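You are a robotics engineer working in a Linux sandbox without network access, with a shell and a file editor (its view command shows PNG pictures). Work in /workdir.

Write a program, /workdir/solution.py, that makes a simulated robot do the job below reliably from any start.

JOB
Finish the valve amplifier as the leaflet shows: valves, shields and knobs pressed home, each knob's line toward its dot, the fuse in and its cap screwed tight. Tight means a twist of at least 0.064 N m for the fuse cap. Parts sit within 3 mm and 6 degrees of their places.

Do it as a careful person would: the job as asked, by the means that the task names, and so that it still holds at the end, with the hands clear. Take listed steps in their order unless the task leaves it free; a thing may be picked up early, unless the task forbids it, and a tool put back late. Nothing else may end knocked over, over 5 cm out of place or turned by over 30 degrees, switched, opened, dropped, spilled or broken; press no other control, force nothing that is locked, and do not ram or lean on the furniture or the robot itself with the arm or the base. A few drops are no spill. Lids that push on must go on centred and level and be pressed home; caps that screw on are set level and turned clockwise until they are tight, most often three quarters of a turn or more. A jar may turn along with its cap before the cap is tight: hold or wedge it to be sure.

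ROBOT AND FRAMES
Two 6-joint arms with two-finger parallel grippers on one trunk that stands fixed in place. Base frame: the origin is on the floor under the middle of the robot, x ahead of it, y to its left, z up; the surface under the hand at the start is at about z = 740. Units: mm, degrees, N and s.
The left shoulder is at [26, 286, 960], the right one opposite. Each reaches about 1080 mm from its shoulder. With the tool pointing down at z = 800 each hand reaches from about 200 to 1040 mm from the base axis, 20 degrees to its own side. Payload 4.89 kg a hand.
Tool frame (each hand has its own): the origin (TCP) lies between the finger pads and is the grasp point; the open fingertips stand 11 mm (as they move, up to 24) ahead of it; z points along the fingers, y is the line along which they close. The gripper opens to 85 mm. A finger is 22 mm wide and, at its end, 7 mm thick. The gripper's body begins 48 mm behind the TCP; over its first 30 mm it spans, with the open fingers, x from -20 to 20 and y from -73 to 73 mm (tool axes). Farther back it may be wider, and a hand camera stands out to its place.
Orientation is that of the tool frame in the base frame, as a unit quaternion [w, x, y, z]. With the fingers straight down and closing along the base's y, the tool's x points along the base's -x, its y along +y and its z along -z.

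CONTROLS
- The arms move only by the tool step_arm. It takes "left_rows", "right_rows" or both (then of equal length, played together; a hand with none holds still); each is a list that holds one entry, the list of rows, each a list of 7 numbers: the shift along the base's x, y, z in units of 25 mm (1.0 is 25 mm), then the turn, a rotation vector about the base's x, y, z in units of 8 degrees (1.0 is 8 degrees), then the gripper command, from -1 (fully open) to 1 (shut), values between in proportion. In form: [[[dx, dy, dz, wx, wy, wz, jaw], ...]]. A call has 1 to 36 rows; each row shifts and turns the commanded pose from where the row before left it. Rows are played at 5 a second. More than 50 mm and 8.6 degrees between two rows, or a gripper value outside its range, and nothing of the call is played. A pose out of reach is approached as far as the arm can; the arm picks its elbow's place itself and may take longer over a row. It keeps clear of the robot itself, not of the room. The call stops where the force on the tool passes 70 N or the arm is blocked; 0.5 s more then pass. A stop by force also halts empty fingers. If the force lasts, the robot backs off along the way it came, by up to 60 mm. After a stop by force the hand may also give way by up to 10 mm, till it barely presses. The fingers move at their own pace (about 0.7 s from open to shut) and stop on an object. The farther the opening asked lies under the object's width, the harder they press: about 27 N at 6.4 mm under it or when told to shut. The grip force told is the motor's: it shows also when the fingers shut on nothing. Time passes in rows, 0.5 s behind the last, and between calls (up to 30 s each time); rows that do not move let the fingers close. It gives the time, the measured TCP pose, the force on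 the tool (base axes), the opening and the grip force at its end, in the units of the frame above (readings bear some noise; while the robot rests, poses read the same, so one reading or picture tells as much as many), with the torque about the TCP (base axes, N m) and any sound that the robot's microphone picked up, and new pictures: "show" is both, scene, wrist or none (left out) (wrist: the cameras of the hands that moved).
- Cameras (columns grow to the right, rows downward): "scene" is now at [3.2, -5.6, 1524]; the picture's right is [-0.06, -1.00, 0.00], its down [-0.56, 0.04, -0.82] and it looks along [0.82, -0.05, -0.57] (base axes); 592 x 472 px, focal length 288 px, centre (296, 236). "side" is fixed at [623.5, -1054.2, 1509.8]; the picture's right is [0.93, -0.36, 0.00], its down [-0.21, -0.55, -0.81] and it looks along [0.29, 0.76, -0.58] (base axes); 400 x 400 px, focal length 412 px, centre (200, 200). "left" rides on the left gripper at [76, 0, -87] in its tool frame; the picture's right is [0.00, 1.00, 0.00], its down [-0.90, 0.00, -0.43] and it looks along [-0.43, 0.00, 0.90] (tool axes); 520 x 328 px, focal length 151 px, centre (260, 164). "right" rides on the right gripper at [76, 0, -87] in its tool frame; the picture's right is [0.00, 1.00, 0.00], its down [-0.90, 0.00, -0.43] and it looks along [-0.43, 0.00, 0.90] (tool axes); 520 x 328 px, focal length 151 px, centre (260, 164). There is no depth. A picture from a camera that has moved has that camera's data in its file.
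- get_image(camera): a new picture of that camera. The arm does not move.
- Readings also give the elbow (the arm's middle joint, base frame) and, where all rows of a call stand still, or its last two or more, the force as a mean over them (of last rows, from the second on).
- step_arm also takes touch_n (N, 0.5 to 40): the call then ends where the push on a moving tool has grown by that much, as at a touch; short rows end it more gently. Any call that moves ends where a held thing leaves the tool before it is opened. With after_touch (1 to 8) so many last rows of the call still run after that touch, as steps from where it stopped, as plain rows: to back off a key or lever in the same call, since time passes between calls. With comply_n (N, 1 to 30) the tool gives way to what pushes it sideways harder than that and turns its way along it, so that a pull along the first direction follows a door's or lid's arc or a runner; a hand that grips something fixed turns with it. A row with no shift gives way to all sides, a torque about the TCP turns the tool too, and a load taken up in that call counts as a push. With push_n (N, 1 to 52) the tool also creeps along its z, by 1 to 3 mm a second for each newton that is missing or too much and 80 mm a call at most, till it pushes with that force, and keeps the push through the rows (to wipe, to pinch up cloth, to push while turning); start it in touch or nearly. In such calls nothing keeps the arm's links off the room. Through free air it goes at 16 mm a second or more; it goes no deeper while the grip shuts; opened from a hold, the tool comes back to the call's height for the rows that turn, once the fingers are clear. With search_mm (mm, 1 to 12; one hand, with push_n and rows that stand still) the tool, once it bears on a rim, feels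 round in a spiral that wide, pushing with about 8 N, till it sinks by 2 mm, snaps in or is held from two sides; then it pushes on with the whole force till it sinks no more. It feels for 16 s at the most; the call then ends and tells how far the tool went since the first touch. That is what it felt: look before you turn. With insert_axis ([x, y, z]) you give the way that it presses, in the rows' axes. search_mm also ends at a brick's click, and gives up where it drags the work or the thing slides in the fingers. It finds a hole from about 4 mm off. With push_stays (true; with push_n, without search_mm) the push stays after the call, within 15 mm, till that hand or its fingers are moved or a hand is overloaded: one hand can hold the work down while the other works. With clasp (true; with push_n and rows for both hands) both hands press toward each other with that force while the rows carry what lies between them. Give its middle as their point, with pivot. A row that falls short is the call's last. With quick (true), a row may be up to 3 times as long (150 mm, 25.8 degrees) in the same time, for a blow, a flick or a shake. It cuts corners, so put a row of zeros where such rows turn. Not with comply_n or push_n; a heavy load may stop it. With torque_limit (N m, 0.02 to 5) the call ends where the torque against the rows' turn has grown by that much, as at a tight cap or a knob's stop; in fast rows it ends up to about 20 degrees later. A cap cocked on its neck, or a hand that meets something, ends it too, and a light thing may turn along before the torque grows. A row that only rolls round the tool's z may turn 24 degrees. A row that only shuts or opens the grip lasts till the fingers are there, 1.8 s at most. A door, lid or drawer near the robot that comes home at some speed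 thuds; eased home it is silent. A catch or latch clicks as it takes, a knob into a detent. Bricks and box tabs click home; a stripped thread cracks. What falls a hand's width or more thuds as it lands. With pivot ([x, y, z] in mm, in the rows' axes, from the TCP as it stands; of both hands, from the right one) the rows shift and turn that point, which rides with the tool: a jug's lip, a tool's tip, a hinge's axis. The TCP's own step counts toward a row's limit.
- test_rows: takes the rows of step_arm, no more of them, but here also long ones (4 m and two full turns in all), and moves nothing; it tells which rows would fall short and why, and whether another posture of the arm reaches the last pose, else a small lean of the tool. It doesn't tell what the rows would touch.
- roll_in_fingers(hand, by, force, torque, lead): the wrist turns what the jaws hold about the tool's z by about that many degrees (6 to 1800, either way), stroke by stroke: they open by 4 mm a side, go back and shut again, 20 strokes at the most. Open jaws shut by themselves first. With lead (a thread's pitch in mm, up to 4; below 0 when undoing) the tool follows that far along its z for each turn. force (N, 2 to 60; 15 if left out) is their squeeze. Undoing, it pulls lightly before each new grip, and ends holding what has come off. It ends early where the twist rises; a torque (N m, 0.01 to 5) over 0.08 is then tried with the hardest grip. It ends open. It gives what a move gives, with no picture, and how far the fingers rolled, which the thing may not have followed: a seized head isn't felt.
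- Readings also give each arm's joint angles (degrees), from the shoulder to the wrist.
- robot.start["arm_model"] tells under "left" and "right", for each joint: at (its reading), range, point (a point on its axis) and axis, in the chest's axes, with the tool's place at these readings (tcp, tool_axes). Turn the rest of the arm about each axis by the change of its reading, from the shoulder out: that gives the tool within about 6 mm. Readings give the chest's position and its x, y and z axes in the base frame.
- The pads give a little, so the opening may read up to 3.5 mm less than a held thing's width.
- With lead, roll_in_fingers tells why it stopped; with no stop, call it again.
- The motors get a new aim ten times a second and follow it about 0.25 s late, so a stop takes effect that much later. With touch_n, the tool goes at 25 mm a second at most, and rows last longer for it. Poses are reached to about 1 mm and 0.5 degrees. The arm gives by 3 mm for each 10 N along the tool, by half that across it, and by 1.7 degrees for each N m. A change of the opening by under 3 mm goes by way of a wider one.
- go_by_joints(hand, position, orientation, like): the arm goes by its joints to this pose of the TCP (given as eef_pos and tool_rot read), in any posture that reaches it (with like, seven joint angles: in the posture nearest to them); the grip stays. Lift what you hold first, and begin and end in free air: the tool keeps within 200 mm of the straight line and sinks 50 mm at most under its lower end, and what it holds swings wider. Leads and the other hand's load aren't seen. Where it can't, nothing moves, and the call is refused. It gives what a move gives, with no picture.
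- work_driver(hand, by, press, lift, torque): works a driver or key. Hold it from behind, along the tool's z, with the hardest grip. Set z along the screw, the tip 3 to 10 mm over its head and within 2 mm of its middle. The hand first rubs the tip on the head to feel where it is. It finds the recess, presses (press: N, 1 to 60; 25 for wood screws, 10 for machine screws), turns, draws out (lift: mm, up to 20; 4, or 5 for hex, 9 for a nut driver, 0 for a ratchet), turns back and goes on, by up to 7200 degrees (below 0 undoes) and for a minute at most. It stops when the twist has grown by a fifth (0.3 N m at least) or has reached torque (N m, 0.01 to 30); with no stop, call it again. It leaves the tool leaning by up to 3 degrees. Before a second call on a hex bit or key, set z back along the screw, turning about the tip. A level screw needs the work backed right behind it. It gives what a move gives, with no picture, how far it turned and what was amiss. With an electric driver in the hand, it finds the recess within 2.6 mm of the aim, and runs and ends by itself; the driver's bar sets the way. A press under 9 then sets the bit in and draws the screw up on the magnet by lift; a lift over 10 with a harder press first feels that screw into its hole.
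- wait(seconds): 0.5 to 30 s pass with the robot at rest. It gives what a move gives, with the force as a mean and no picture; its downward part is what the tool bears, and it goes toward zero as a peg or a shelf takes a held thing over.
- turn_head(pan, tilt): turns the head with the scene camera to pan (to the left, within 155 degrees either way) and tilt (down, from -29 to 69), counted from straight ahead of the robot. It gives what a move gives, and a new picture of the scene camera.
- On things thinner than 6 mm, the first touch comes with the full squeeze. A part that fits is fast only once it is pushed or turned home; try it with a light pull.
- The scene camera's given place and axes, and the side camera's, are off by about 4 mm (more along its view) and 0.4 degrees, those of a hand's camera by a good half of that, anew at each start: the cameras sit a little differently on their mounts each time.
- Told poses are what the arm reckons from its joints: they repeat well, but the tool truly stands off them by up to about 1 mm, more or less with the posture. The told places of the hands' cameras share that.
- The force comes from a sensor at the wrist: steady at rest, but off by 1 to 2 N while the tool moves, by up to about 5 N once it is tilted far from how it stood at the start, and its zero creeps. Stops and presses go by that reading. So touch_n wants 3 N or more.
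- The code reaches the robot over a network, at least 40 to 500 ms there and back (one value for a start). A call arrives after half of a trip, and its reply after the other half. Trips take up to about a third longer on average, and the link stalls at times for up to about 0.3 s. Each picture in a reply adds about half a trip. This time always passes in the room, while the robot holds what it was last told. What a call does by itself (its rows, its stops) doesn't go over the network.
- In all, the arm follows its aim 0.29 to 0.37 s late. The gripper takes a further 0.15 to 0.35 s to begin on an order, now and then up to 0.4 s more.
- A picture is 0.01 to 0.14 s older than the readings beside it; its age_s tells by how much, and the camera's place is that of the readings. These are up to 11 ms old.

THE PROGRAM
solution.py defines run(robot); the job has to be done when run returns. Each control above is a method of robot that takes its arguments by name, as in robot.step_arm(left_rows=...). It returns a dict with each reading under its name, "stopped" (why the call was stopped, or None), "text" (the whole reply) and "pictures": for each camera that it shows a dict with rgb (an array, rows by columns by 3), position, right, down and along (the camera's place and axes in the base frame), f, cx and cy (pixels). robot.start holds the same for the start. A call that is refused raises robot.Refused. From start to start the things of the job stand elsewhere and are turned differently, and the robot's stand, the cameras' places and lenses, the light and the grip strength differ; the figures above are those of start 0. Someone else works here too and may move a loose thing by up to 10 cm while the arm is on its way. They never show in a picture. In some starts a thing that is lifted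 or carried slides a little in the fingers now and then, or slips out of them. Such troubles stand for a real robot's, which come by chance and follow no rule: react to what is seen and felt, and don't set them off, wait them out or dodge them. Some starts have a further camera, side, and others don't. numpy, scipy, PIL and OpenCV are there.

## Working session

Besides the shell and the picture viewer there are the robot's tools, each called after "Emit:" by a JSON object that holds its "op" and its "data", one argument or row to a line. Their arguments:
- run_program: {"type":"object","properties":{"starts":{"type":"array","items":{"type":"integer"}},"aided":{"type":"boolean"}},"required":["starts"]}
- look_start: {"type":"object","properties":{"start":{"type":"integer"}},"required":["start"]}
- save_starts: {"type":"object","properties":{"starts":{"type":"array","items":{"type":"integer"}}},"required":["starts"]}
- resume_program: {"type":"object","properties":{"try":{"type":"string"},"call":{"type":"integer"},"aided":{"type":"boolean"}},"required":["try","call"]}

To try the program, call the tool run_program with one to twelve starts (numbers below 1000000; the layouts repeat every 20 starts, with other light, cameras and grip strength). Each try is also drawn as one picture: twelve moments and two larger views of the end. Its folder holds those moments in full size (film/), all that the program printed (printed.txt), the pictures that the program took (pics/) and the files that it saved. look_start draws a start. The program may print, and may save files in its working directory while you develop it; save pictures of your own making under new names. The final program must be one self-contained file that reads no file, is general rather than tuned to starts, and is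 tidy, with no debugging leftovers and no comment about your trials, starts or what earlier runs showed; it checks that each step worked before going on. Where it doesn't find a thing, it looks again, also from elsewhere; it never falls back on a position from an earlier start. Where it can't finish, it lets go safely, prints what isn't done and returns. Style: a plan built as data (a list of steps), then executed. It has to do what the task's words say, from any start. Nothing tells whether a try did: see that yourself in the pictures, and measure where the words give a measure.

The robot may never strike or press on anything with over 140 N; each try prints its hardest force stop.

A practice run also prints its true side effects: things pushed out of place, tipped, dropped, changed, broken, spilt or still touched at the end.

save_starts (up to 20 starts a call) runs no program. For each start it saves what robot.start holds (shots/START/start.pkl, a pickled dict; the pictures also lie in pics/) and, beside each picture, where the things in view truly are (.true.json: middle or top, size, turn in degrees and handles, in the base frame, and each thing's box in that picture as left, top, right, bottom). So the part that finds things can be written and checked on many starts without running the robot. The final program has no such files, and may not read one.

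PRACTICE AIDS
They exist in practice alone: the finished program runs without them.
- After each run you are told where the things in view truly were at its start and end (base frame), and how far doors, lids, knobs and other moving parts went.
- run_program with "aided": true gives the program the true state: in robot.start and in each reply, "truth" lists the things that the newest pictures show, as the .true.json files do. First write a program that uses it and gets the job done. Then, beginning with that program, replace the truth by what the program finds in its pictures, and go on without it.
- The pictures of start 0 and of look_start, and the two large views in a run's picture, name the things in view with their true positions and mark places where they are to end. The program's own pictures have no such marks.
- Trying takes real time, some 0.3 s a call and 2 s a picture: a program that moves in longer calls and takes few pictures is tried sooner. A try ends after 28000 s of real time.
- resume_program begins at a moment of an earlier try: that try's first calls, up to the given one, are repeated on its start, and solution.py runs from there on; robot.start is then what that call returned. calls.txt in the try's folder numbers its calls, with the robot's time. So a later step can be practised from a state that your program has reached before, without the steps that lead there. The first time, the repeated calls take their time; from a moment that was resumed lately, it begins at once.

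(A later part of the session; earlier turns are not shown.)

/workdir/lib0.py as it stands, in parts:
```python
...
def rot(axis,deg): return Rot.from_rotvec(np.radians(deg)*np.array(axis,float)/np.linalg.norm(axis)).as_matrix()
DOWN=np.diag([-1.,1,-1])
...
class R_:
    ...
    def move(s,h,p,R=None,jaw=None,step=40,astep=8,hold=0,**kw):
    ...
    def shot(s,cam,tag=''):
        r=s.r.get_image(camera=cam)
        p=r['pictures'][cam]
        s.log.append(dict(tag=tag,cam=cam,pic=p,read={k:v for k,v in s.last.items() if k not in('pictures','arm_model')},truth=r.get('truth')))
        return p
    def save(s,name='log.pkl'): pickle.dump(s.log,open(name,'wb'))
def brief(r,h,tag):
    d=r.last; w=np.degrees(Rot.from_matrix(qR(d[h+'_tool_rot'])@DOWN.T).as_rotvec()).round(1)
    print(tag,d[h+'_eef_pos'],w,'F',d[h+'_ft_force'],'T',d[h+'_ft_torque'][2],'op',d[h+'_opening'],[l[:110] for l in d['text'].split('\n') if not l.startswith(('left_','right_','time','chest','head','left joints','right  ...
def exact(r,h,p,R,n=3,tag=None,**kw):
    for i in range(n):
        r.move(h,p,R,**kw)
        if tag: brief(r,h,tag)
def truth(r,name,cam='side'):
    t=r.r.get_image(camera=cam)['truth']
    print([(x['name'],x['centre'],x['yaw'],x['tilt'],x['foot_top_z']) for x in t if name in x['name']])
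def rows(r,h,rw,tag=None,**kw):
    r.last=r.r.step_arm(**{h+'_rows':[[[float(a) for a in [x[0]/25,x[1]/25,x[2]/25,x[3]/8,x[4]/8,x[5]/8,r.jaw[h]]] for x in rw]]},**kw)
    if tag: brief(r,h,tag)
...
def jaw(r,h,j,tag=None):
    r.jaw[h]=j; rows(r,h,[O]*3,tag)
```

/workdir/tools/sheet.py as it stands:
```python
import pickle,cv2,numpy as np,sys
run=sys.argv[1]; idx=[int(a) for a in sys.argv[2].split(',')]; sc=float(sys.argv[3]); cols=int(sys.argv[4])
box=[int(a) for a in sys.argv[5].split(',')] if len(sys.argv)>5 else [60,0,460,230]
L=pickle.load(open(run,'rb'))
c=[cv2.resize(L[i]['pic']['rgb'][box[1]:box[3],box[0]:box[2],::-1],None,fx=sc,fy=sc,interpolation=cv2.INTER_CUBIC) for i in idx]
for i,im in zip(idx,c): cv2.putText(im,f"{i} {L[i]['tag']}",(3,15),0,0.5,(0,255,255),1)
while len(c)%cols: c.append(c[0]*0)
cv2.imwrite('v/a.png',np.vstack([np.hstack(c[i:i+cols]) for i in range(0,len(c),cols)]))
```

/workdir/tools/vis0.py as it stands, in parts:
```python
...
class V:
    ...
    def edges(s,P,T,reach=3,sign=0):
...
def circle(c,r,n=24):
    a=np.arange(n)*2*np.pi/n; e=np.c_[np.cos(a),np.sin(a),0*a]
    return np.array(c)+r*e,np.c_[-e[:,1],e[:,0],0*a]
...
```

View /workdir/v/a.png

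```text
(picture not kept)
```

```bash
cd /workdir; tail -3 runs/006_start0/calls.txt; cat lib0.py > solution.py; cat >> solution.py <<'E'
def run(robot):
    r=R_(robot); h='right'; r.jaw[h]=0.15
    rows(r,h,[O],'start')
    for i in range(3):
        r.last=robot.roll_in_fingers(hand=h,by=360,force=15,torque=0.1,lead=1.5); brief(r,h,'roll'); truth(r,'fuse')
        if r.last['stopped'] or '360' not in r.last['text'].split('rolled')[1]: break
    print([k for k in r.last]); print(r.last['stopped'])
    jaw(r,h,1,'grip')
    for i in range(5):
        rows(r,h,[[0,0,0,0,0,-1.5]]*2+[O]*2,'twist'); print(r.last['right_ft_torque'])
        if abs(r.last['right_ft_torque'][2])>.13: break
    jaw(r,h,0,'open'); truth(r,'fuse')
    r.move(h,[752,-155,950],DOWN)
    R=rot(Z,26+90)@DOWN
    r.move(h,[776,-408,950],R); exact(r,h,[776,-408,800],R,1); r.shot(h,'knob'); exact(r,h,[776,-408,779],R,1,'at')
    jaw(r,h,1,'grip'); r.move(h,[776,-408,900],R); r.shot(h,'knob'); r.move(h,[696,-145,900],DOWN);exact(r,h,[696,-145,845],DOWN,1,'over'); r.shot(h,'knob')
    rows(r,h,[[0,0,-2,0,0,0]]*12,'touch',touch_n=4)
    rows(r,h,[O]*5,'search',push_n=25,search_mm=4); truth(r,'knob',h)
    rows(r,h,[O]*5,'push',push_n=25)
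    for i in range(2): rows(r,h,[[0,0,0,0,0,-3]]*2+[O]*2,'twist')
    truth(r,'knob',h)
    rows(r,h,[[0,0,1,0,0,0]]*2+[O]*2,'pull')
    jaw(r,h,0,'open'); r.move(h,[696,-145,880],DOWN); truth(r,'knob',h); r.shot(h,'knob')
    R=rot(Z,-102+90)@DOWN
    r.move(h,[696,-145,920],DOWN);r.move(h,[784,-310,920],R); exact(r,h,[784,-310,800],R,1); exact(r,h,[784,-310,779],R,1,'at')
    R=rot(Z,20)@DOWN
    jaw(r,h,1,'grip'); r.move(h,[784,-310,900]); r.move(h,[696,-80,900],R);exact(r,h,[697.5,-79,845],R,1,'over')
    rows(r,h,[O]*5,'search',push_n=25,search_mm=4); truth(r,'knob',h)
    rows(r,h,[O]*5,'push',push_n=25)
    for i in range(2): rows(r,h,[[0,0,0,0,0,-5]]*2+[O]*2,'twist')
    jaw(r,h,0,'open'); r.move(h,[696,-80,880],DOWN); truth(r,'knob',h); r.shot(h,'knob')
    r.save()
E
```

```text
139 286.9 s get_image
140 304.9 s roll_in_fingers
141 305.3 s get_image
```

Emit:
{"op": "resume_program", "data": {
  "try": "runs/006_start0",
  "call": 140,
  "aided": true
}}

```text
start 0: the program ran to its end; ended at 423 s after 48 calls; force stops 0; side effects: none; picture: runs/007_start0/film.png
truly, at the start (base frame, mm): power valve middle [676.0, 282.0, 799.0], turned 83.0 degrees; power valve middle [906.0, -11.0, 799.0], turned 127.0 degrees; rectifier valve middle [906.0, 101.0, 789.0], turned -60.0 degrees; small valve middle [735.0, 225.0, 788.0], turned -90.0 degrees; small valve middle [800.0, 225.0, 788.0], turned -90.0 degrees; small valve middle [865.0, 225.0, 788.0], turned -90.0 degrees; valve shield middle [921.0, -102.0, 781.0], turned -124.0 degrees; valve shield middle [900.0, -227.0, 781.0], turned 43.0 degrees; valve shield middle [932.0, -379.0, 781.0], turned -180.0 degrees; fuse cap middle [923.0, -469.0, 761.0], turned -142.0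 degrees; control knob middle [784.0, -310.0, 758.0], turned -102.0 degrees; control knob middle [776.0, -408.0, 758.0], turned 26.0 degrees; control knob middle [735.0, -536.0, 749.0], turned -103.0 degrees; control knob middle [659.0, -440.0, 758.0], turned 16.0 degrees; amplifier chassis middle [760.0, -70.0, 800.0], turned -90.0 degrees; valve rack middle [785.0, 195.0, 757.0], turned -90.0 degrees
truly, at the end (base frame, mm): amplifier fuse middle [752.0, -155.0, 809.0], turned -90.0 degrees; power valve middle [818.0, -8.0, 844.0], turned 83.0 degrees; power valve middle [906.0, -11.0, 799.0], turned 127.0 degrees; rectifier valve middle [906.0, 101.0, 789.0], turned -60.0 degrees; small valve middle [753.0, 45.0, 823.0], turned -90.0 degrees; small valve middle [800.0, 225.0, 788.0], turned -90.0 degrees; small valve middle [865.0, 225.0, 788.0], turned -90.0 degrees; valve shield middle [921.0, -102.0, 781.0], turned -124.0 degrees; valve shield middle [752.0, 45.0, 829.0], turned 44.0 degrees; valve shield middle [932.0, -379.0, 781.0], turned -180.0 degrees; fuse cap middle [752.0, -155.0, 817.0], turned -141.0 degrees; control knob middle [696.0, -80.0, 806.0], turned -88.0 degrees; control knob middle [696.0, -145.0, 806.0], turned -101.0 degrees; control knob middle [735.0, -536.0, 749.0], turned -103.0 degrees; control knob middle [659.0, -440.0, 758.0], turned 16.0 degrees; amplifier chassis middle [760.0, -70.0, 800.0], turned -90.0 degrees
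), ('control knob', [735.0, -536.0, 749.0], -103.0, 0, [740.0, 759.0]), ('control knob', [659.0, -440.0, 758.0], 16.0, 0, [749.0, 768.0])]
push [696.6, -145.3, 824.5] [-0.2 -0.3  0.1] F [-5.7, -3.1, 25.2] T 0.01 op 20.7 
twist [696.7, -145.3, 824.4] [-0.2 -0.2 -6. ] F [-5.4, -2.6, 25.4] T 0.0 op 20.7 
twist [696.8, -145.4, 824.4] [ -0.2  -0.1 -11.9] F [-6.8, -3.3, 25.4] T -0.01 op 20.7 
[('control knob', [784.0, -310.0, 758.0], -102.0, 0, [749.0, 768.0]), ('control knob', [696.0, -145.0, 806.0], -101.0, 0, [796.0, 815.0]), ('control knob', [735.0, -536.0, 749.0], -103.0, 0, [740.0, 759.0]), ('control knob', [659.0, -440.0, 758.0], 16.0, 0, [749.0, 768.0])]
pull [696.9, -145.4, 824.4] [ -0.2   0.  -11.9] F [-5.7, -2.5, 21.0] T -0.01 op 20.7 
open [696.9, -145.5, 824.4] [ -0.2   0.  -12. ] F [0.9, 0.7, -0.2] T -0.01 op 43.1 
[('control knob', [784.0, -310.0, 758.0], -102.0, 0, [749.0, 768.0]), ('control knob', [696.0, -145.0, 806.0], -101.0, 0, [796.0, 815.0]), ('control knob', [735.0, -536.0, 749.0], -103.0, 0, [740.0, 759.0]), ('control knob', [659.0, -440.0, 758.0], 16.0, 0, [749.0, 768.0])]
at [784.5, -309.6, 778.9] [  0.    0.  -12.5] F [1.0, -0.1, -0.3] T 0.0 op 43.1 
grip [784.5, -309.7, 779.0] [  0.   -0.1 -12.5] F [1.3, 0.1, 0.1] T -0.01 op 20.7 
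over [697.1, -79.3, 845.1] [-0.2  0.1 20.1] F [1.1, -0.1, -0.4] T -0.01 op 20.7 
search [697.2, -80.2, 824.4] [-0.1  0.  20. ] F [1.3, -0.2, 2.4] T 0.01 op 20.7 ['the right tool went since the first touch: [-0.7, -0.9, -11.8]', 'heard: snap', 'stopped in row 5 (right hand): it sank and bears again, or is held from two sides; the commanded pose is now t']
[('control knob', [696.0, -80.0, 806.0], -69.0, 0, [796.0, 815.0]), ('control knob', [696.0, -145.0, 806.0], -101.0, 0, [796.0, 815.0]), ('control knob', [735.0, -536.0, 749.0], -103.0, 0, [740.0, 759.0]), ('control knob', [659.0, -440.0, 758.0], 16.0, 0, [749.0, 768.0])]
push [697.2, -80.2, 824.3] [-0.2 -0.1 20. ] F [-5.0, -3.3, 25.1] T 0.0 op 20.7 
twist [697.2, -80.2, 824.3] [-0.1 -0.3 10. ] F [-5.4, -2.0, 23.0] T 0.03 op 20.7 
twist [697.4, -80.3, 824.3] [-0.2 -0.3  0.3] F [-5.0, -3.1, 22.9] T 0.04 op 20.7 
open [697.4, -80.4, 824.3] [-0.2 -0.3  0.3] F [0.9, 0.3, 0.3] T -0.02 op 43.1 
[('control knob', [696.0, -80.0, 806.0], -88.0, 0, [796.0, 815.0]), ('control knob', [696.0, -145.0, 806.0], -101.0, 0, [796.0, 815.0]), ('control knob', [735.0, -536.0, 749.0], -103.0, 0, [740.0, 759.0]), ('control knob', [659.0, -440.0, 758.0], 16.0, 0, [749.0, 768.0])]
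```

```bash
cd /workdir; d=$(ls -d runs/*|tail -1); sed -E "s/\('control knob', \[(7[3-9]|65)[^)]*\),? ?//g" $d/printed.txt | cut -c1-330 | head -24; python3 tools/sheet.py $d/log.pkl 0,1,2,3,4 2.2 5 180,70,340,230
```

```text
start [751.7, -155.8, 836.8] [ 0.9 -1.3 -0.6] F [0.1, 0.3, -0.1] T 0.0 op 36.7 
roll [752.0, -155.6, 836.3] [ 0.3 -1.5  0.7] F [0.9, 0.5, -0.7] T -0.02 op 34.7 ['fingers rolled: 322.0', 'strokes: 5', 'stopped: the twist at the wrist rose to the torque asked for']
[('amplifier fuse', [752.0, -155.0, 809.0], -90.0, 0, [793.0, 825.0]), ('fuse cap', [752.0, -155.0, 817.0], -137.0, 0, [805.0, 830.0])]
['stopped', 'text', 'time', 'left_eef_pos', 'left_tool_rot', 'left_ft_force', 'left_mean force', 'left_ft_torque', 'left_opening', 'left_finger_force', 'left_joint angles', 'left_elbow', 'right_eef_pos', 'right_tool_rot', 'right_ft_force', 'right_mean force', 'right_ft_torque', 'right_opening', 'right_finger_force', 'right_joint
the twist at the wrist rose to the torque asked for
grip [752.0, -155.6, 836.3] [ 0.2 -1.5  0.6] F [1.1, 0.2, -0.2] T -0.06 op 22.4 
twist [752.0, -155.6, 836.3] [ 0.2 -1.4 -2.2] F [0.8, 0.5, 0.0] T 0.05 op 22.4 
[-0.07, 0.14, 0.05]
twist [752.1, -155.6, 836.3] [ 0.2 -1.5 -4.8] F [1.2, -0.1, -1.0] T 0.21 op 22.7 
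[-0.05, 0.08, 0.21]
open [752.1, -155.6, 836.3] [ 0.2 -1.5 -5.3] F [1.3, 0.2, -0.1] T -0.01 op 42.8 
[('amplifier fuse', [752.0, -155.0, 809.0], -90.0, 0, [793.0, 825.0]), ('fuse cap', [752.0, -155.0, 817.0], -141.0, 0, [805.0, 830.0])]
at [776.8, -407.7, 778.8] [ -0.3  -0.5 115.6] F [1.0, -0.2, 0.2] T 0.0 op 42.8 
grip [776.7, -407.9, 778.6] [ -0.3  -0.5 115.6] F [1.3, 0.6, -0.2] T -0.02 op 20.7 
over [696.3, -145.2, 844.2] [-0.6  0.5 -0.5] F [1.5, 0.0, -0.8] T 0.0 op 20.7 
touch [696.4, -145.3, 825.9] [-0.5  0.5 -0.5] F [1.4, -0.1, -1.7] T -0.02 op 20.7 ['heard: snap', 'stopped in row 12 (right hand): the force on the tool changed by as much as was asked; the commanded pose now ']
search [696.3, -145.4, 825.7] [-0.3 -0.1  0.1] F [1.1, 0.3, 0.5] T 0.0 op 20.7 ['the right tool went since the first touch: [-0.1, -0.1, -0.3]', 'stopped in row 5 (right hand): it sank and bears again, or is held from two sides; the commanded pose is now t']
[('control knob', [696.0, -145.0, 806.0], -90.0, 0, [796.0, 815.0]), ]
push [696.6, -145.3, 824.5] [-0.2 -0.3  0.1] F [-5.7, -3.1, 25.2] T 0.01 op 20.7 
twist [696.7, -145.3, 824.4] [-0.2 -0.2 -6. ] F [-5.4, -2.6, 25.4] T 0.0 op 20.7 
twist [696.8, -145.4, 824.4] [ -0.2  -0.1 -11.9] F [-6.8, -3.3, 25.4] T -0.01 op 20.7 
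[('control knob', [696.0, -145.0, 806.0], -101.0, 0, [796.0, 815.0]), ]
pull [696.9, -145.4, 824.4] [ -0.2   0.  -11.9] F [-5.7, -2.5, 21.0] T -0.01 op 20.7 
open [696.9, -145.5, 824.4] [ -0.2   0.  -12. ] F [0.9, 0.7, -0.2] T -0.01 op 43.1 
```

View /workdir/v/a.png

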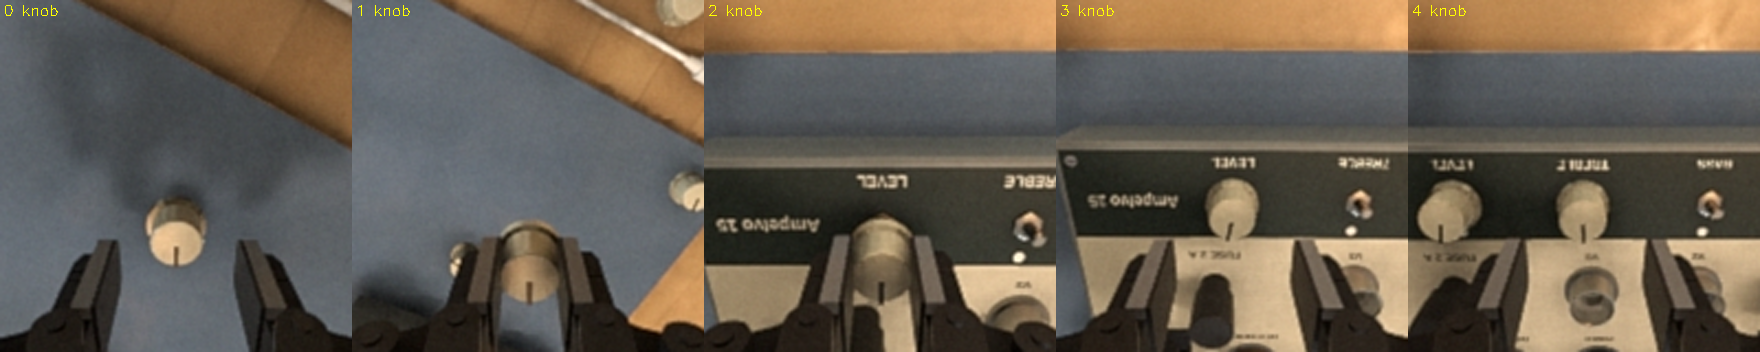

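```bash
cd /workdir
mkdir -p src; cat > src/10_geometry.py <<'E'
"""Finishes the valve amplifier: valves, shields, fuse, fuse cap and knobs, in the leaflet's order.

The hand cameras are calibrated on the chassis' printed plate. A small network marks the two ends of
every part in their pictures, and several views give each part's pose. A planner with a model of
the arms and the table picks collision-free grips; parts that lie, or that the fitting hand can't
reach, are first set down on a free spot. Units are mm, degrees, N and s.
"""
import base64
import itertools
import lzma
from dataclasses import dataclass, field
from functools import lru_cache
from typing import NamedTuple

import cv2
import numpy as np
from scipy.optimize import least_squares
from scipy.spatial.transform import Rotation

# ---------------------------------------------------------------------------------- geometry

X, Y, Z = np.eye(3)
DOWN = np.diag([-1.0, 1.0, -1.0])
norm = np.linalg.norm


class Trouble(Exception):
    """A step didn't work; the message tells how."""


def unit(v):
    return v / (norm(v, axis=-1, keepdims=True) + 1e-12)


def wrap(degrees):
    return (degrees + 180) % 360 - 180


def turn(vector):
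    """The rotation matrix of a rotation vector in degrees."""
    return cv2.Rodrigues(np.radians(np.asarray(vector, float)))[0]


def turn_vector(matrix):
    return Rotation.from_matrix(matrix).as_rotvec(degrees=True)


def angle_between(a, b):
    return np.degrees(np.arctan2(norm(np.cross(a, b)), a @ b))


def swing(a, b):
    """The shortest rotation that takes direction a to direction b."""
    axis = np.cross(a, b)
    return turn((unit(axis) if norm(axis) > 1e-9 else X) * angle_between(a, b))


def heading(v):
    return np.degrees(np.arctan2(v[1], v[0]))


class Pose(NamedTuple):
    p: np.ndarray
    R: np.ndarray

    def __matmul__(self, other):
        return Pose(self.at(other.p), self.R @ other.R)

    def at(self, points):
        return np.asarray(points, float) @ self.R.T + self.p

    def local(self, points):
        return (points - self.p) @ self.R

    def inverse(self):
        return Pose(-self.p @ self.R, self.R.T)

    def shifted(self, by):
        return Pose(self.p + by, self.R)

    @property
    def axis(self):
        return self.R[:, 2]

    @property
    def yaw(self):
        return heading(self.R[:, 0])


def level(p, yaw=0.0):
    return Pose(np.array(p, float), turn(Z * yaw))


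def box_gap(excess):
    """The signed distance to a box, from how far points stand out past each pair of its faces."""
    return norm(np.maximum(excess, 0), axis=-1) + np.minimum(excess.max(-1), 0)


class Box(NamedTuple):
    frame: Pose
    low: tuple
    high: tuple

    def gap(self, points):
        local = self.frame.local(points)
        return box_gap(np.maximum(np.subtract(self.low, local), local - self.high))


class Rod(NamedTuple):
    frame: Pose
    length: float
    radius: float

    def gap(self, points):
        x, y, z = self.frame.local(points).T
        return box_gap(np.c_[np.hypot(x, y) - self.radius, np.maximum(-z, z - self.length)])


def balls(a, b, radius):
    """A row of overlapping balls (x, y, z, radius) from a to b."""
    count = int(norm(np.subtract(b, a)) / max(radius * 0.8, 6)) + 2
    return np.c_[np.linspace(a, b, count), np.full(count, radius)]


def carried(pose, shape):
    return np.c_[pose.at(shape[:, :3]), shape[:, 3]]


def clearance(shape, solids):
    return min(((solid.gap(shape[:, :3]) - shape[:, 3]).min() for solid in solids), default=99.0)


E
cat > src/20_kit.py <<'E'
# ----------------------------------------------------------------------------------- the kit


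class Kind(NamedTuple):
    """A sort of part: a body of revolution whose axis runs from its foot to its top."""
    name: str
    count: int
    length: float
    radius: float
    width: float          # where the fingers hold it
    tips: tuple           # heights over the foot for the fingertips in a grip from the top
    waists: tuple         # heights over the foot for a grip from the side
    entry: float          # height of the foot over the plate where it first meets its seat
    home: float           # ... and where it is home
    push: float


POWER = Kind("power valve", 2, 100, 16, 30, (42, 58), (52, 66), 11.5, 0, 26)
RECTIFIER = Kind("rectifier valve", 1, 80, 16, 30, (36, 48), (44, 54), 11.5, 0, 26)
SMALL = Kind("small valve", 3, 58.5, 10.5, 21, (28, 35), (32, 40), 18, 0.5, 22)
SHIELD = Kind("valve shield", 3, 63.5, 14.5, 28.5, (30, 42), (34, 46), 58, 3.3, 18)
KNOB = Kind("control knob", 4, 19, 13, 21, (5.5, 8), (13,), 14, 2, 18)
CAP = Kind("fuse cap", 1, 25, 11.5, 23, (8, 12), (14,), 31.5, 15, 8)
FUSE = Kind("fuse", 1, 32, 3.2, 6.4, (24.5,), (22,), 23, -0.5, 8)
KINDS = (POWER, RECTIFIER, SMALL, SHIELD, KNOB, CAP, FUSE)


class Seat(NamedTuple):
    """A place on the chassis' plate: x to the right and y to the back of its middle."""
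    name: str
    kind: Kind
    x: float
    y: float


OCTAL_SEATS = (Seat("left power valve", POWER, -62, 58), Seat("right power valve", POWER, 0, 58),
               Seat("rectifier", RECTIFIER, 62, 58))
SMALL_SEATS = tuple(Seat(f"valve V{i + 1}", SMALL, -115 + 60 * i, -8) for i in range(3))
SHIELD_SEATS = tuple(Seat(f"shield V{i + 1}", SHIELD, -115 + 60 * i, -8) for i in range(3))
FUSE_SEAT = Seat("fuse", FUSE, 85, -8)
CAP_SEAT = Seat("fuse cap", CAP, 85, -8)
KNOB_SEATS = tuple(Seat(f"{name} knob", KNOB, -120 + 65 * i, -64)
                   for i, name in enumerate(("gain", "bass", "treble", "level")))
SEATS = (*OCTAL_SEATS, *SMALL_SEATS, *SHIELD_SEATS, FUSE_SEAT, CAP_SEAT, *KNOB_SEATS)

TABLE_Z = 740.0
MAT_HEIGHT, RACK_HEIGHT, PLATE_HEIGHT = 9.0, 17.0, 45.0
CAP_PITCH, CAP_TORQUE, CAP_TIGHT_FOOT = 1.5, 0.11, 11.0


def line(a, b, step=8):
    """Points and tangents along a straight edge."""
    a, b = np.array(a, float), np.array(b, float)
    points = np.linspace(a, b, int(norm(b - a) / step) + 2)
    return np.c_[points, np.tile(unit(b - a), (len(points), 1))]


def ring(x, y, z, radius, count=12):
    """Points and tangents round a level circle."""
    a = np.arange(count) * 2 * np.pi / count
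    return np.c_[x + radius * np.cos(a), y + radius * np.sin(a), 0 * a + z, -np.sin(a), np.cos(a), 0 * a]


def outline(*corners, step=12):
    return np.vstack([line(a, b, step) for a, b in zip(corners, corners[1:] + corners[:1])])


def rectangle(x, y):
    return outline((-x, -y, 0), (x, -y, 0), (x, y, 0), (-x, y, 0))


PLATE_EDGES = np.vstack(
    [line((-155, -41, 0), (155, -41, 0)), line((-150, -90.7, 0), (150, -90.7, 0))]
    + [line((x, -86, 0), (x, -46, 0), 5) for x in (-160.9, 160.9)]
    + [ring(seat.x, -46, 0, 2.5, 8) for seat in KNOB_SEATS])
RACK_EDGES = rectangle(55, 115)
MAT_EDGES = rectangle(400, 165)
LEAFLET_SLOPE = 27.0
LEAFLET_EDGES = outline((-210, 0, 1), (210, 0, 1), (210, 134, 264), (-210, 134, 264))

# How the chassis and the rack look from above: (left, front, right, back) patches, each with its
# lightness and blueness, painted in this order.
PLATE_LOOK = (((-185, -115, 185, 115), (0.4, 0.5)), ((-165, -95, 165, 95), (0.85, -0.2)),
              ((-161, -91, 161, -41), (0.15, 0)), ((-162, 28, -102, 95), (0.1, 0)),
              ((102, 28, 162, 95), (0.1, 0)),
              *(((seat.x - 16, 42, seat.x + 16, 74), (0.2, 0)) for seat in OCTAL_SEATS))
RACK_LOOK = (((-75, -135, 75, 135), (0.4, 0.5)), ((-55, -115, 55, 115), (0.65, -0.6)))


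@dataclass(eq=False)
class Part:
    kind: Kind
    pose: Pose            # origin at the foot, z toward the top
    seat: Seat = None
    failures: int = 0

    @property
    def middle(self):
        return self.pose.at(Z * self.kind.length / 2)

    @property
    def tilt(self):
        return angle_between(self.pose.axis, Z)

    @property
    def solid(self):
        return Rod(self.pose, self.kind.length, self.kind.radius)


@dataclass
class Bench:
    """Where things are. Each frame has its origin in the middle of the thing's top face; the
    leaflet's is in the middle of its foot."""
    chassis: Pose
    mat: Pose
    leaflet: Pose
    rack: Pose
    parts: list = field(default_factory=list)

    def floors(self):
        """The surfaces that parts stand on; fingers may come close to these."""
        return [Box(self.mat, (-2000, -2000, -500), (2000, 2000, -MAT_HEIGHT)),
                Box(self.mat, (-400, -165, -20), (400, 165, 0)),
                Box(self.rack, (-55, -115, -RACK_HEIGHT), (55, 115, 0)),
                Box(self.chassis, (-165, -95, -PLATE_HEIGHT), (165, 95, 0))]

    def floor_z(self, point):
        return max(box.frame.p[2] + box.high[2] for box in self.floors()
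                   if (abs(box.frame.local(point)[:2]) <= box.high[:2]).all())

    def obstacles(self, without=None, seat=None):
        """All else that the arm must keep off, but for one part and one seat's own fittings."""
        sheet = self.leaflet @ Pose(np.zeros(3), turn(-X * LEAFLET_SLOPE))
        solids = [Box(sheet, (-213, -3, 0), (213, 8, 300)),
                  Box(self.leaflet, (-213, 0, 0), (213, 195, 4)),
                  Box(self.leaflet, (-213, 60, 0), (213, 195, 120)),
                  Box(self.chassis, (-163, 25, 0), (-101, 91, 58)),
                  Box(self.chassis, (101, 25, 0), (163, 91, 58)),
                  Box(self.mat, (700, -900, -500), (1500, 900, 280))]
        fittings = ((OCTAL_SEATS, 11.5, 18), (SMALL_SEATS, 18, 14), ((FUSE_SEAT,), 23, 9), (KNOB_SEATS, 14, 5))
        solids += [Rod(self.chassis @ level((s.x, s.y, 0)), height, radius)
                   for seats, height, radius in fittings for s in seats if not (seat and s[2:] == seat[2:])]
        return solids + [part.solid for part in self.parts
                         if part is not without and not (seat and part.seat and part.seat[2:] == seat[2:])]

    def seat_pose(self, seat):
        return self.chassis @ level((seat.x, seat.y, seat.kind.home))

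    def loose(self, kind=None):
        return [part for part in self.parts if part.seat is None and kind in (None, part.kind)]


E
cat > src/30_arm.py <<'E'
# ---------------------------------------------------------------------------------- the arms

FULL_OPENING = 85.0


def fingertip(opening):
    """How far the fingertips stand ahead of the TCP."""
    return np.sqrt(57.15 ** 2 - (opening / 2 - 5) ** 2) - 32


@lru_cache(None)
def hand_shape(opening):
    """Balls that cover the gripper, its camera and its flange, in the tool frame."""
    half, tip = opening / 2, fingertip(opening)
    shape = [balls((0, -12, -67), (0, 12, -67), 20), balls((0, -26, -90), (0, 26, -90), 19),
             balls((0, 0, -132), (0, 0, -250), 44), balls((-42, -6, -97), (-42, 6, -97), 19),
             balls((81, -12, -99), (81, 12, -99), 20), balls((40, 0, -120), (70, 0, -106), 12)]
    for side in (-1, 1):
        shape += [[(x, side * (half + out), tip - back, 0)] for x in (-11, -4, 4, 11)
                  for out, back in ((0, 0), (7.5, 0), (12, 7), (13, 17), (13, 27), (0, 12), (0, 24))]
        for x in (-9, 9):
            shape.append(balls((x, side * (half + 7), tip - 45), (x, side * 13, -77), 10))
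            shape.append(balls((x / 2, side * (half + 22), tip - 49), (x / 2, side * (56 + opening / 11), -78), 10))
    return np.vstack(shape)


def between(a, b, mm=45.0, degrees=8.3, twist=None):
    """Poses from a (left out) to b in even steps. The tool swings the short way and rolls by twist."""
    lean = turn_vector(swing(a.axis, b.axis))
    if twist is None:
        twist = roll_between(a, b)
    count = int(max(norm(b.p - a.p) / mm, np.hypot(norm(lean), twist) * 1.02 / degrees)) + 1
    return [Pose(a.p + t * (b.p - a.p), turn(lean * t) @ a.R @ turn(Z * twist * t))
            for t in np.arange(1, count + 1) / count]


def roll_between(a, b):
    return heading((swing(a.axis, b.axis) @ a.R).T @ b.R[:, 0])


class Arm:
    """One arm: its commanded pose, its kinematics and its camera's mounting error."""

    def __init__(self, robot, name):
        self.robot, self.name, self.side = robot, name, 1 if name == "left" else -1
        self.reply = robot.start
        self.pose = self.measured()
        self.opening = FULL_OPENING
        self.mount = np.zeros(6)
        self.load = None
        model = robot.start["arm_model"][name]
        points, axis = np.array(model["point"]), np.array(model["axis"][1])
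        flat = points - np.outer(points @ axis, axis)
        self.base = points[0] + robot.start["chest position"]
        self.upper, self.fore, self.knuckle = norm(np.diff(flat[[1, 3, 4, 6]], axis=0), axis=1)
        self.offset = (points[6] - points[0]) @ axis
        self.hand = norm(points[6] - model["tcp"]) + 100
        self.knuckle = np.sqrt(self.knuckle ** 2 - 100 ** 2)

    def reading(self, what):
        return self.reply[f"{self.name}_{what}"]

    def measured(self):
        w, x, y, z = self.reading("tool_rot")
        return Pose(np.array(self.reading("eef_pos")), Rotation.from_quat([x, y, z, w]).as_matrix())

    def posture(self, pose):
        """The last joint's angle, the reach left to spare and the links' points; None if out of reach."""
        wrist = pose.p - self.hand * pose.axis
        span = np.hypot(*(wrist - self.base)[:2])
        if span < 300:
            return None
        bearing = np.radians(heading(wrist - self.base)) - np.arcsin(self.offset / span)
        across = np.array([-np.sin(bearing), np.cos(bearing), 0])
        out = unit(np.cross(pose.axis, across))
        roll = heading(-out @ pose.R)
        corner = wrist - self.knuckle * out
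        end = corner - self.offset * across
        reach = norm(end - self.base)
        spare = self.upper + self.fore - 8 - reach
        if spare < 0 or abs(roll) > 171 or abs(pose.axis @ across) > 0.9:
            return None
        along = (end - self.base) / reach
        ahead = (reach ** 2 + self.upper ** 2 - self.fore ** 2) / (2 * reach)
        elbow = self.base + ahead * along + np.sqrt(self.upper ** 2 - ahead ** 2) * np.cross(along, across)
        return roll, spare, (wrist, corner, end, elbow)

    def shape(self, pose, opening):
        """Balls that cover the whole arm at a pose; None if it is out of reach."""
        posture = self.posture(pose)
        if posture is None:
            return None
        wrist, corner, end, elbow = posture[2]
        return np.vstack([carried(pose, hand_shape(round(opening))), balls(wrist, corner + 0.2 * (corner - wrist), 52),
                          balls(corner, end + 0.15 * (end - corner), 52), balls(end, elbow, 50)])

    def rows(self, poses):
        jaw = float(np.clip(1 - 2 * self.opening / FULL_OPENING, -1, 1))
        return [[*((b.p - a.p) / 25).tolist(), *(turn_vector(b.R @ a.R.T) / 8).tolist(), jaw]
                for a, b in zip([self.pose] + poses, poses)]

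    def play(self, poses, show="none", **options):
        """Moves through the poses, one a row. Returns why the call was stopped, or None."""
        for first in range(0, len(poses), 36):
            some, last = poses[first:first + 36], first + 36 >= len(poses)
            self.reply = self.robot.step_arm(**{f"{self.name}_rows": [self.rows(some)]},
                                             show=show if last else "none", **options)
            self.pose = self.measured() if "now the measured" in self.reply["text"] else some[-1]
            if self.reply["stopped"]:
                self.pose = self.measured()
                return self.reply["stopped"]
        return None

    def move(self, poses, look=False):
        """A move through free air, with a picture at its end if asked."""
        stopped = self.play(poses + poses[-1:] * look, show="wrist" if look else "none")
        if stopped or norm(self.measured().p - self.pose.p) > 5:
            self.pose = self.measured()
            raise Trouble(f"the {self.name} arm didn't get through ({stopped or 'it fell short'})")
        return View(self.reply["pictures"][self.name], self) if look else None

    def set_opening(self, opening):
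        self.opening = opening
        self.play([self.pose] * 2)
        return self.reading("opening")


E
cat > src/40_view.py <<'E'
# ------------------------------------------------------------------ pictures and rigid things


class View:
    """One picture of a hand camera."""

    def __init__(self, picture, arm):
        self.arm, self.rgb = arm, picture["rgb"].astype(np.float32)
        u, _, vt = np.linalg.svd(np.array([picture["right"], picture["down"], picture["along"]]).T)
        self.told = Pose(np.array(picture["position"], float), u @ vt)
        self.focal, self.centre = picture["f"], np.array([picture["cx"], picture["cy"]]) - 0.5
        self.smooth = cv2.GaussianBlur(self.rgb, (0, 0), 0.6)
        self.marks = None

    @property
    def camera(self):
        return self.told @ Pose(self.arm.mount[:3], turn(self.arm.mount[3:]))

    def project(self, points):
        local = self.camera.local(points)
        return local[..., :2] / np.maximum(local[..., 2:], 1) * self.focal + self.centre

    def shows(self, pixels):
        """Whether pixels lie in the picture and clear of the gripper."""
        u, v = pixels[..., 0] - self.centre[0], pixels[..., 1]
        return (abs(u) < self.centre[0] - 4) & (v > 4) & (v < 174 + 0.5 * np.maximum(abs(u) - 70, 0))

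    def sample(self, pixels, image=None):
        return cv2.remap(self.rgb if image is None else image, pixels.astype(np.float32), None,
                         cv2.INTER_CUBIC, borderValue=(128, 128, 128))

    def find_edges(self, edges, reach):
        """Looks across each model edge for the picture's edge: its pixels, normals and which were found."""
        pixels = self.project(edges[:, :3])
        normals = unit(self.project(edges[:, :3] + 0.1 * edges[:, 3:]) - pixels) @ [[0, 1], [-1, 0]]
        offsets = np.arange(-reach - 0.5, reach + 0.51, 0.25)
        profile = self.sample(pixels[:, None] + normals[:, None] * offsets[:, None], self.smooth)
        slope, offsets = norm(profile[:, 4:] - profile[:, :-4], axis=2), offsets[2:-2]
        best = (slope * np.exp(-0.5 * (offsets / reach) ** 2)).argmax(1)
        peak = slope[np.arange(len(best)), best]
        weight = np.maximum(slope - 0.7 * peak[:, None], 0) * (abs(offsets - offsets[best, None]) < 1.3)
        shift = weight @ offsets / (weight.sum(1) + 1e-9)
        found = (peak > 10) & (abs(offsets[best]) < reach - 0.2) & self.shows(pixels)
        return pixels + normals * shift[:, None], normals, found


def ground_grid(low, high, step, z):
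    xs, ys = (np.arange(a, b, step) for a, b in zip(low, high))
    return np.dstack([*np.meshgrid(xs, ys), np.full((len(ys), len(xs)), z)])


def match_look(views, look, z, yaws, low=(250, -800), high=(1150, 800), step=4.0):
    """Finds a flat pattern at height z in the views' mosaic. Returns its pose and the match's score."""
    grid = ground_grid(low, high, step, z)
    total, weights = np.zeros((*grid.shape[:2], 2)), np.full(grid.shape[:2], 1e-12)
    for view in views:
        pixels = view.project(grid)
        rgb = view.sample(pixels, view.smooth)
        light = np.maximum(rgb.mean(2), 0)
        weight = view.shows(pixels) * unit(view.camera.p - grid)[..., 2] ** 6
        total += weight[..., None] * np.dstack([light / 255, (rgb[..., 2] - rgb[..., 0]) / (light + 30)])
        weights += weight
    mosaic = (total / weights[..., None]).astype(np.float32)
    half = np.ceil(np.hypot(*look[0][0][:2]) / step) * step
    cells = ground_grid((-half, -half), (half + 1, half + 1), step, 0)
    best = (None, -1.0)
    for yaw in yaws:
        x, y, _ = np.moveaxis(cells @ turn(Z * yaw), 2, 0)
        pattern = np.full((*x.shape, 2), np.nan, np.float32)
        for (left, front, right, back), colour in look:
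            pattern[(x >= left) & (x <= right) & (y >= front) & (y <= back)] = colour
        mask = (~np.isnan(pattern)).astype(np.float32)
        score = np.nan_to_num(cv2.matchTemplate(mosaic, np.nan_to_num(pattern), cv2.TM_CCOEFF_NORMED, mask=mask),
                              posinf=0, neginf=0)
        score[score > 1] = 0
        row, column = np.unravel_index(score.argmax(), score.shape)
        if score[row, column] > best[1]:
            best = (level(grid[row, column] + (half, half, 0), yaw), score[row, column])
    return best


def fit_edges(views, edges, pose, reaches=(4, 2.5, 1.5), free_z=False, mount_of=None):
    """Refines a level pose, and an arm's camera mount if given, so that the model's edges meet the
    pictures'. Returns the pose and the share of the edges in view that fit."""
    spreads = np.array([30, 30, 3 if free_z else 0.01, 10] + [2.5, 2.5, 3.5, 0.25, 0.25, 0.25] * bool(mount_of))
    state, share = np.r_[np.zeros(4), mount_of.mount if mount_of else []], 0.0

    def placed(state):
        if mount_of:
            mount_of.mount = state[4:]
        return level(pose.p + state[:3], pose.yaw + state[3])

    for reach in reaches:
        now = placed(state)
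        found = [view.find_edges(np.c_[now.at(edges[:, :3]), edges[:, 3:] @ now.R.T], reach) for view in views]

        def misses(state):
            points = placed(state).at(edges[:, :3])
            return np.concatenate([((view.project(points) - pixels) * normals).sum(1)[seen]
                                   for view, (pixels, normals, seen) in zip(views, found)] + [0.3 * state / spreads])

        result = least_squares(misses, state, loss="cauchy", f_scale=reach / 5, x_scale=spreads, max_nfev=15)
        state = result.x
        in_view = sum(view.shows(view.project(now.at(edges[:, :3]))).sum() for view in views)
        share = (abs(result.fun[:-len(state)]) < 0.6).sum() / max(in_view, 40)
    return placed(state), share


E
cat > src/50_travel.py <<'E'
# ------------------------------------------------------------------------------ path planning

CAMERA = np.array([76.0, 0.0, -87.0])


def room(bench, arm, poses, opening, without=None, seat=None):
    """How far the arm keeps from the floors and from all else at these poses; negative if out of reach."""
    shapes = [arm.shape(pose, opening) for pose in poses]
    if any(shape is None for shape in shapes):
        return -99.0, -99.0
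    shape = np.vstack(shapes)
    return clearance(shape, bench.floors()), clearance(shape, bench.obstacles(without, seat))


def path_room(bench, arm, start, poses):
    """The least clearance of the arm and its load along a path; negative if it can't be followed."""
    poses = [pose for a, b in zip([start] + poses, poses) for pose in between(a, b, 20, 9)]
    postures = [arm.posture(pose) for pose in poses]
    if None in postures or max(abs(np.diff([0] + [p[0] - postures[0][0] for p in postures]))) > 60:
        return -99.0
    opening = max(arm.opening, arm.load.part.kind.width) if arm.load else arm.opening
    shape = [arm.shape(pose, opening) for pose in poses]
    if arm.load:
        shape += [carried(pose, arm.load.shape) for pose in poses]
    return clearance(np.vstack(shape), bench.floors() + bench.obstacles(arm.load and arm.load.part))


def route(bench, arm, goal):
    """Poses, one a row, that take the arm up, across and down to the goal clear of everything."""
    start = arm.pose
    ends = min(path_room(bench, arm, pose, [pose]) for pose in (start, goal))
    twist = roll_between(start, goal)
    rolls = [arm.posture(pose) for pose in (start, goal)]
    if None not in rolls:
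        twist += 360 * round((rolls[0][0] - rolls[1][0] - twist) / 360)
    best = (-99.0, None)
    for rise, via in itertools.product((0, 25, 55, 90, 140, 220), (False, True)):
        height = max(start.p[2], goal.p[2]) + rise
        up, over = (pose.shifted(Z * (height - pose.p[2])) for pose in (start, goal))
        across = between(up, over, twist=twist)
        if via:
            front = -bench.leaflet.R[:, 1] + unit((arm.base - (up.p + over.p) / 2) * (1, 1, 0)) / 2
            across = between(up, over, min(30, norm(over.p - up.p) / 9 + 1), twist=twist)
            across = [pose.shifted(front * 60 * np.sin(np.pi * (i + 1) / len(across)))
                      for i, pose in enumerate(across)]
        poses = ((between(start, up) + [up] if up.p[2] > start.p[2] + 1 else []) + across
                 + ([over] + between(over, goal, 35) if over.p[2] > goal.p[2] + 1 else []))
        poses[-1] = goal
        gap = path_room(bench, arm, start, poses)
        if gap >= min(14, ends - 1) and gap > -99:
            return poses
        best = max(best, (gap, poses), key=lambda option: option[0])
    if best[0] < min(4, ends - 3) or best[1] is None:
        raise Trouble(f"no clear way for the {arm.name} arm")
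    return best[1]


def camera_pose(place, yaw=0.0, lean=np.zeros(3)):
    """The tool pose that puts the hand's camera at a place."""
    R = turn(lean) @ turn(Z * yaw) @ DOWN
    return Pose(place - R @ CAMERA, R)


def viewpoint(bench, arm, place, yaws, lean=np.zeros(3)):
    """A free tool pose with the camera at a place, or somewhat higher or nearer; None if there is none."""
    inward = unit((arm.base - place) * (1, 1, 0))
    for shift in (0 * Z, 30 * Z, 40 * inward, 70 * Z, 50 * Z + 80 * inward, 130 * Z + 40 * inward):
        for yaw in yaws:
            pose = camera_pose(place + shift, yaw, lean)
            if path_room(bench, arm, pose, [pose]) > 16:
                return pose
    return None


E
cat > tools/t_ik.py <<'E'
import pickle,glob,sys,numpy as np
exec(''.join(open(f).read() for f in sorted(glob.glob('src/[1-5]*.py'))))
class Rb: pass
for s in (0,1,6):
    rb=Rb(); rb.start=pickle.load(open(f'shots/{s}/start.pkl','rb'))
    for h in ('left','right'):
        a=Arm(rb,h); r=a.posture(a.pose); print(np.round([a.upper,a.fore,a.knuckle,a.offset,a.hand],1),round(r[0],1),a.reading('joint angles')[6],r[2][3].round(),a.reading('elbow'))
        q=Pose(a.pose.p,a.pose.R@turn(Z*20)); print(round(a.posture(q)[0],1),roll_between(a.pose,q))
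import time
for s in range(20):
    rb=Rb(); rb.start=pickle.load(open(f'shots/{s}/start.pkl','rb'))
    V=[View(rb.start['pictures'][h],Arm(rb,h)) for h in ('left','right')]
    t=time.time(); p,sc=match_look(V,PLATE_LOOK,794,range(0,360,6)); print(s,p.p,round(p.yaw),round(sc,2),round(time.time()-t,1),end=' | ')
E
python3 tools/t_ik.py
```

```text
[ 425.   392.   100.  -134.1  242. ] 14.4 14.4 [  98.  410. 1383.] [97.1, 403.1, 1383.0]
-5.6 19.999999999999996
[425.  392.  100.  134.  242.1] -10.0 10.0 [  73. -418. 1385.] [71.0, -411.1, 1385.1]
-30.0 20.0
[ 425.   392.   100.  -134.   242.1] -9.8 -9.8 [ -18.  406. 1378.] [-16.0, 399.9, 1378.1]
-29.8 20.0
[425.  392.   99.9 134.  242.1] -24.0 24.0 [ 168. -372. 1368.] [165.0, -365.9, 1367.9]
-44.0 20.0
[ 425.  392.  100. -134.  242.] -0.3 -0.3 [  92.  420. 1384.] [92.0, 413.1, 1384.0]
-20.3 20.0
[425.  392.  100.  134.1 242. ] -6.2 6.2 [  86. -417. 1384.] [84.9, -409.9, 1384.0]
-26.2 20.0
0 [ 846. -472.  794.] 120 0.45 1.3 | 1 [650.  72. 794.] 90 0.57 1.3 | 2 [ 910. -300.  794.] -36 0.49 1.4 | 3 [706. -68. 794.] -90 0.7 1.4 | 4 [830. 480. 794.] 60 0.46 1.4 | 5 [650.  76. 794.] 90 0.51 1.4 | 6 [906. 508. 794.] 60 0.52 1.4 | 7 [882. 536. 794.] 60 0.46 1.4 | 8 [650. -72. 794.] 90 0.53 1.4 | 9 [ 842. -320.  794.] -30 0.5 1.4 | 10 [610. -68. 794.] -90 0.79 1.4 | 11 [610. -20. 794.] -90 0.8 1.4 | 12 [886. 416. 794.] -144 0.53 1.4 | 13 [710.  32. 794.] -90 0.72 1.4 | 14 [854. 520. 794.] 66 0.46 1.4 | 15 [654.  72. 794.] 90 0.57 1.4 | 16 [710. -20. 794.] -90 0.77 1.5 | 17 [698.  80. 794.] 90 0.5 1.5 | 18 [610. -20. 794.] -90 0.76 1.4 | 19 [706.  80. 794.] -90 0.71 1.4 | 
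```

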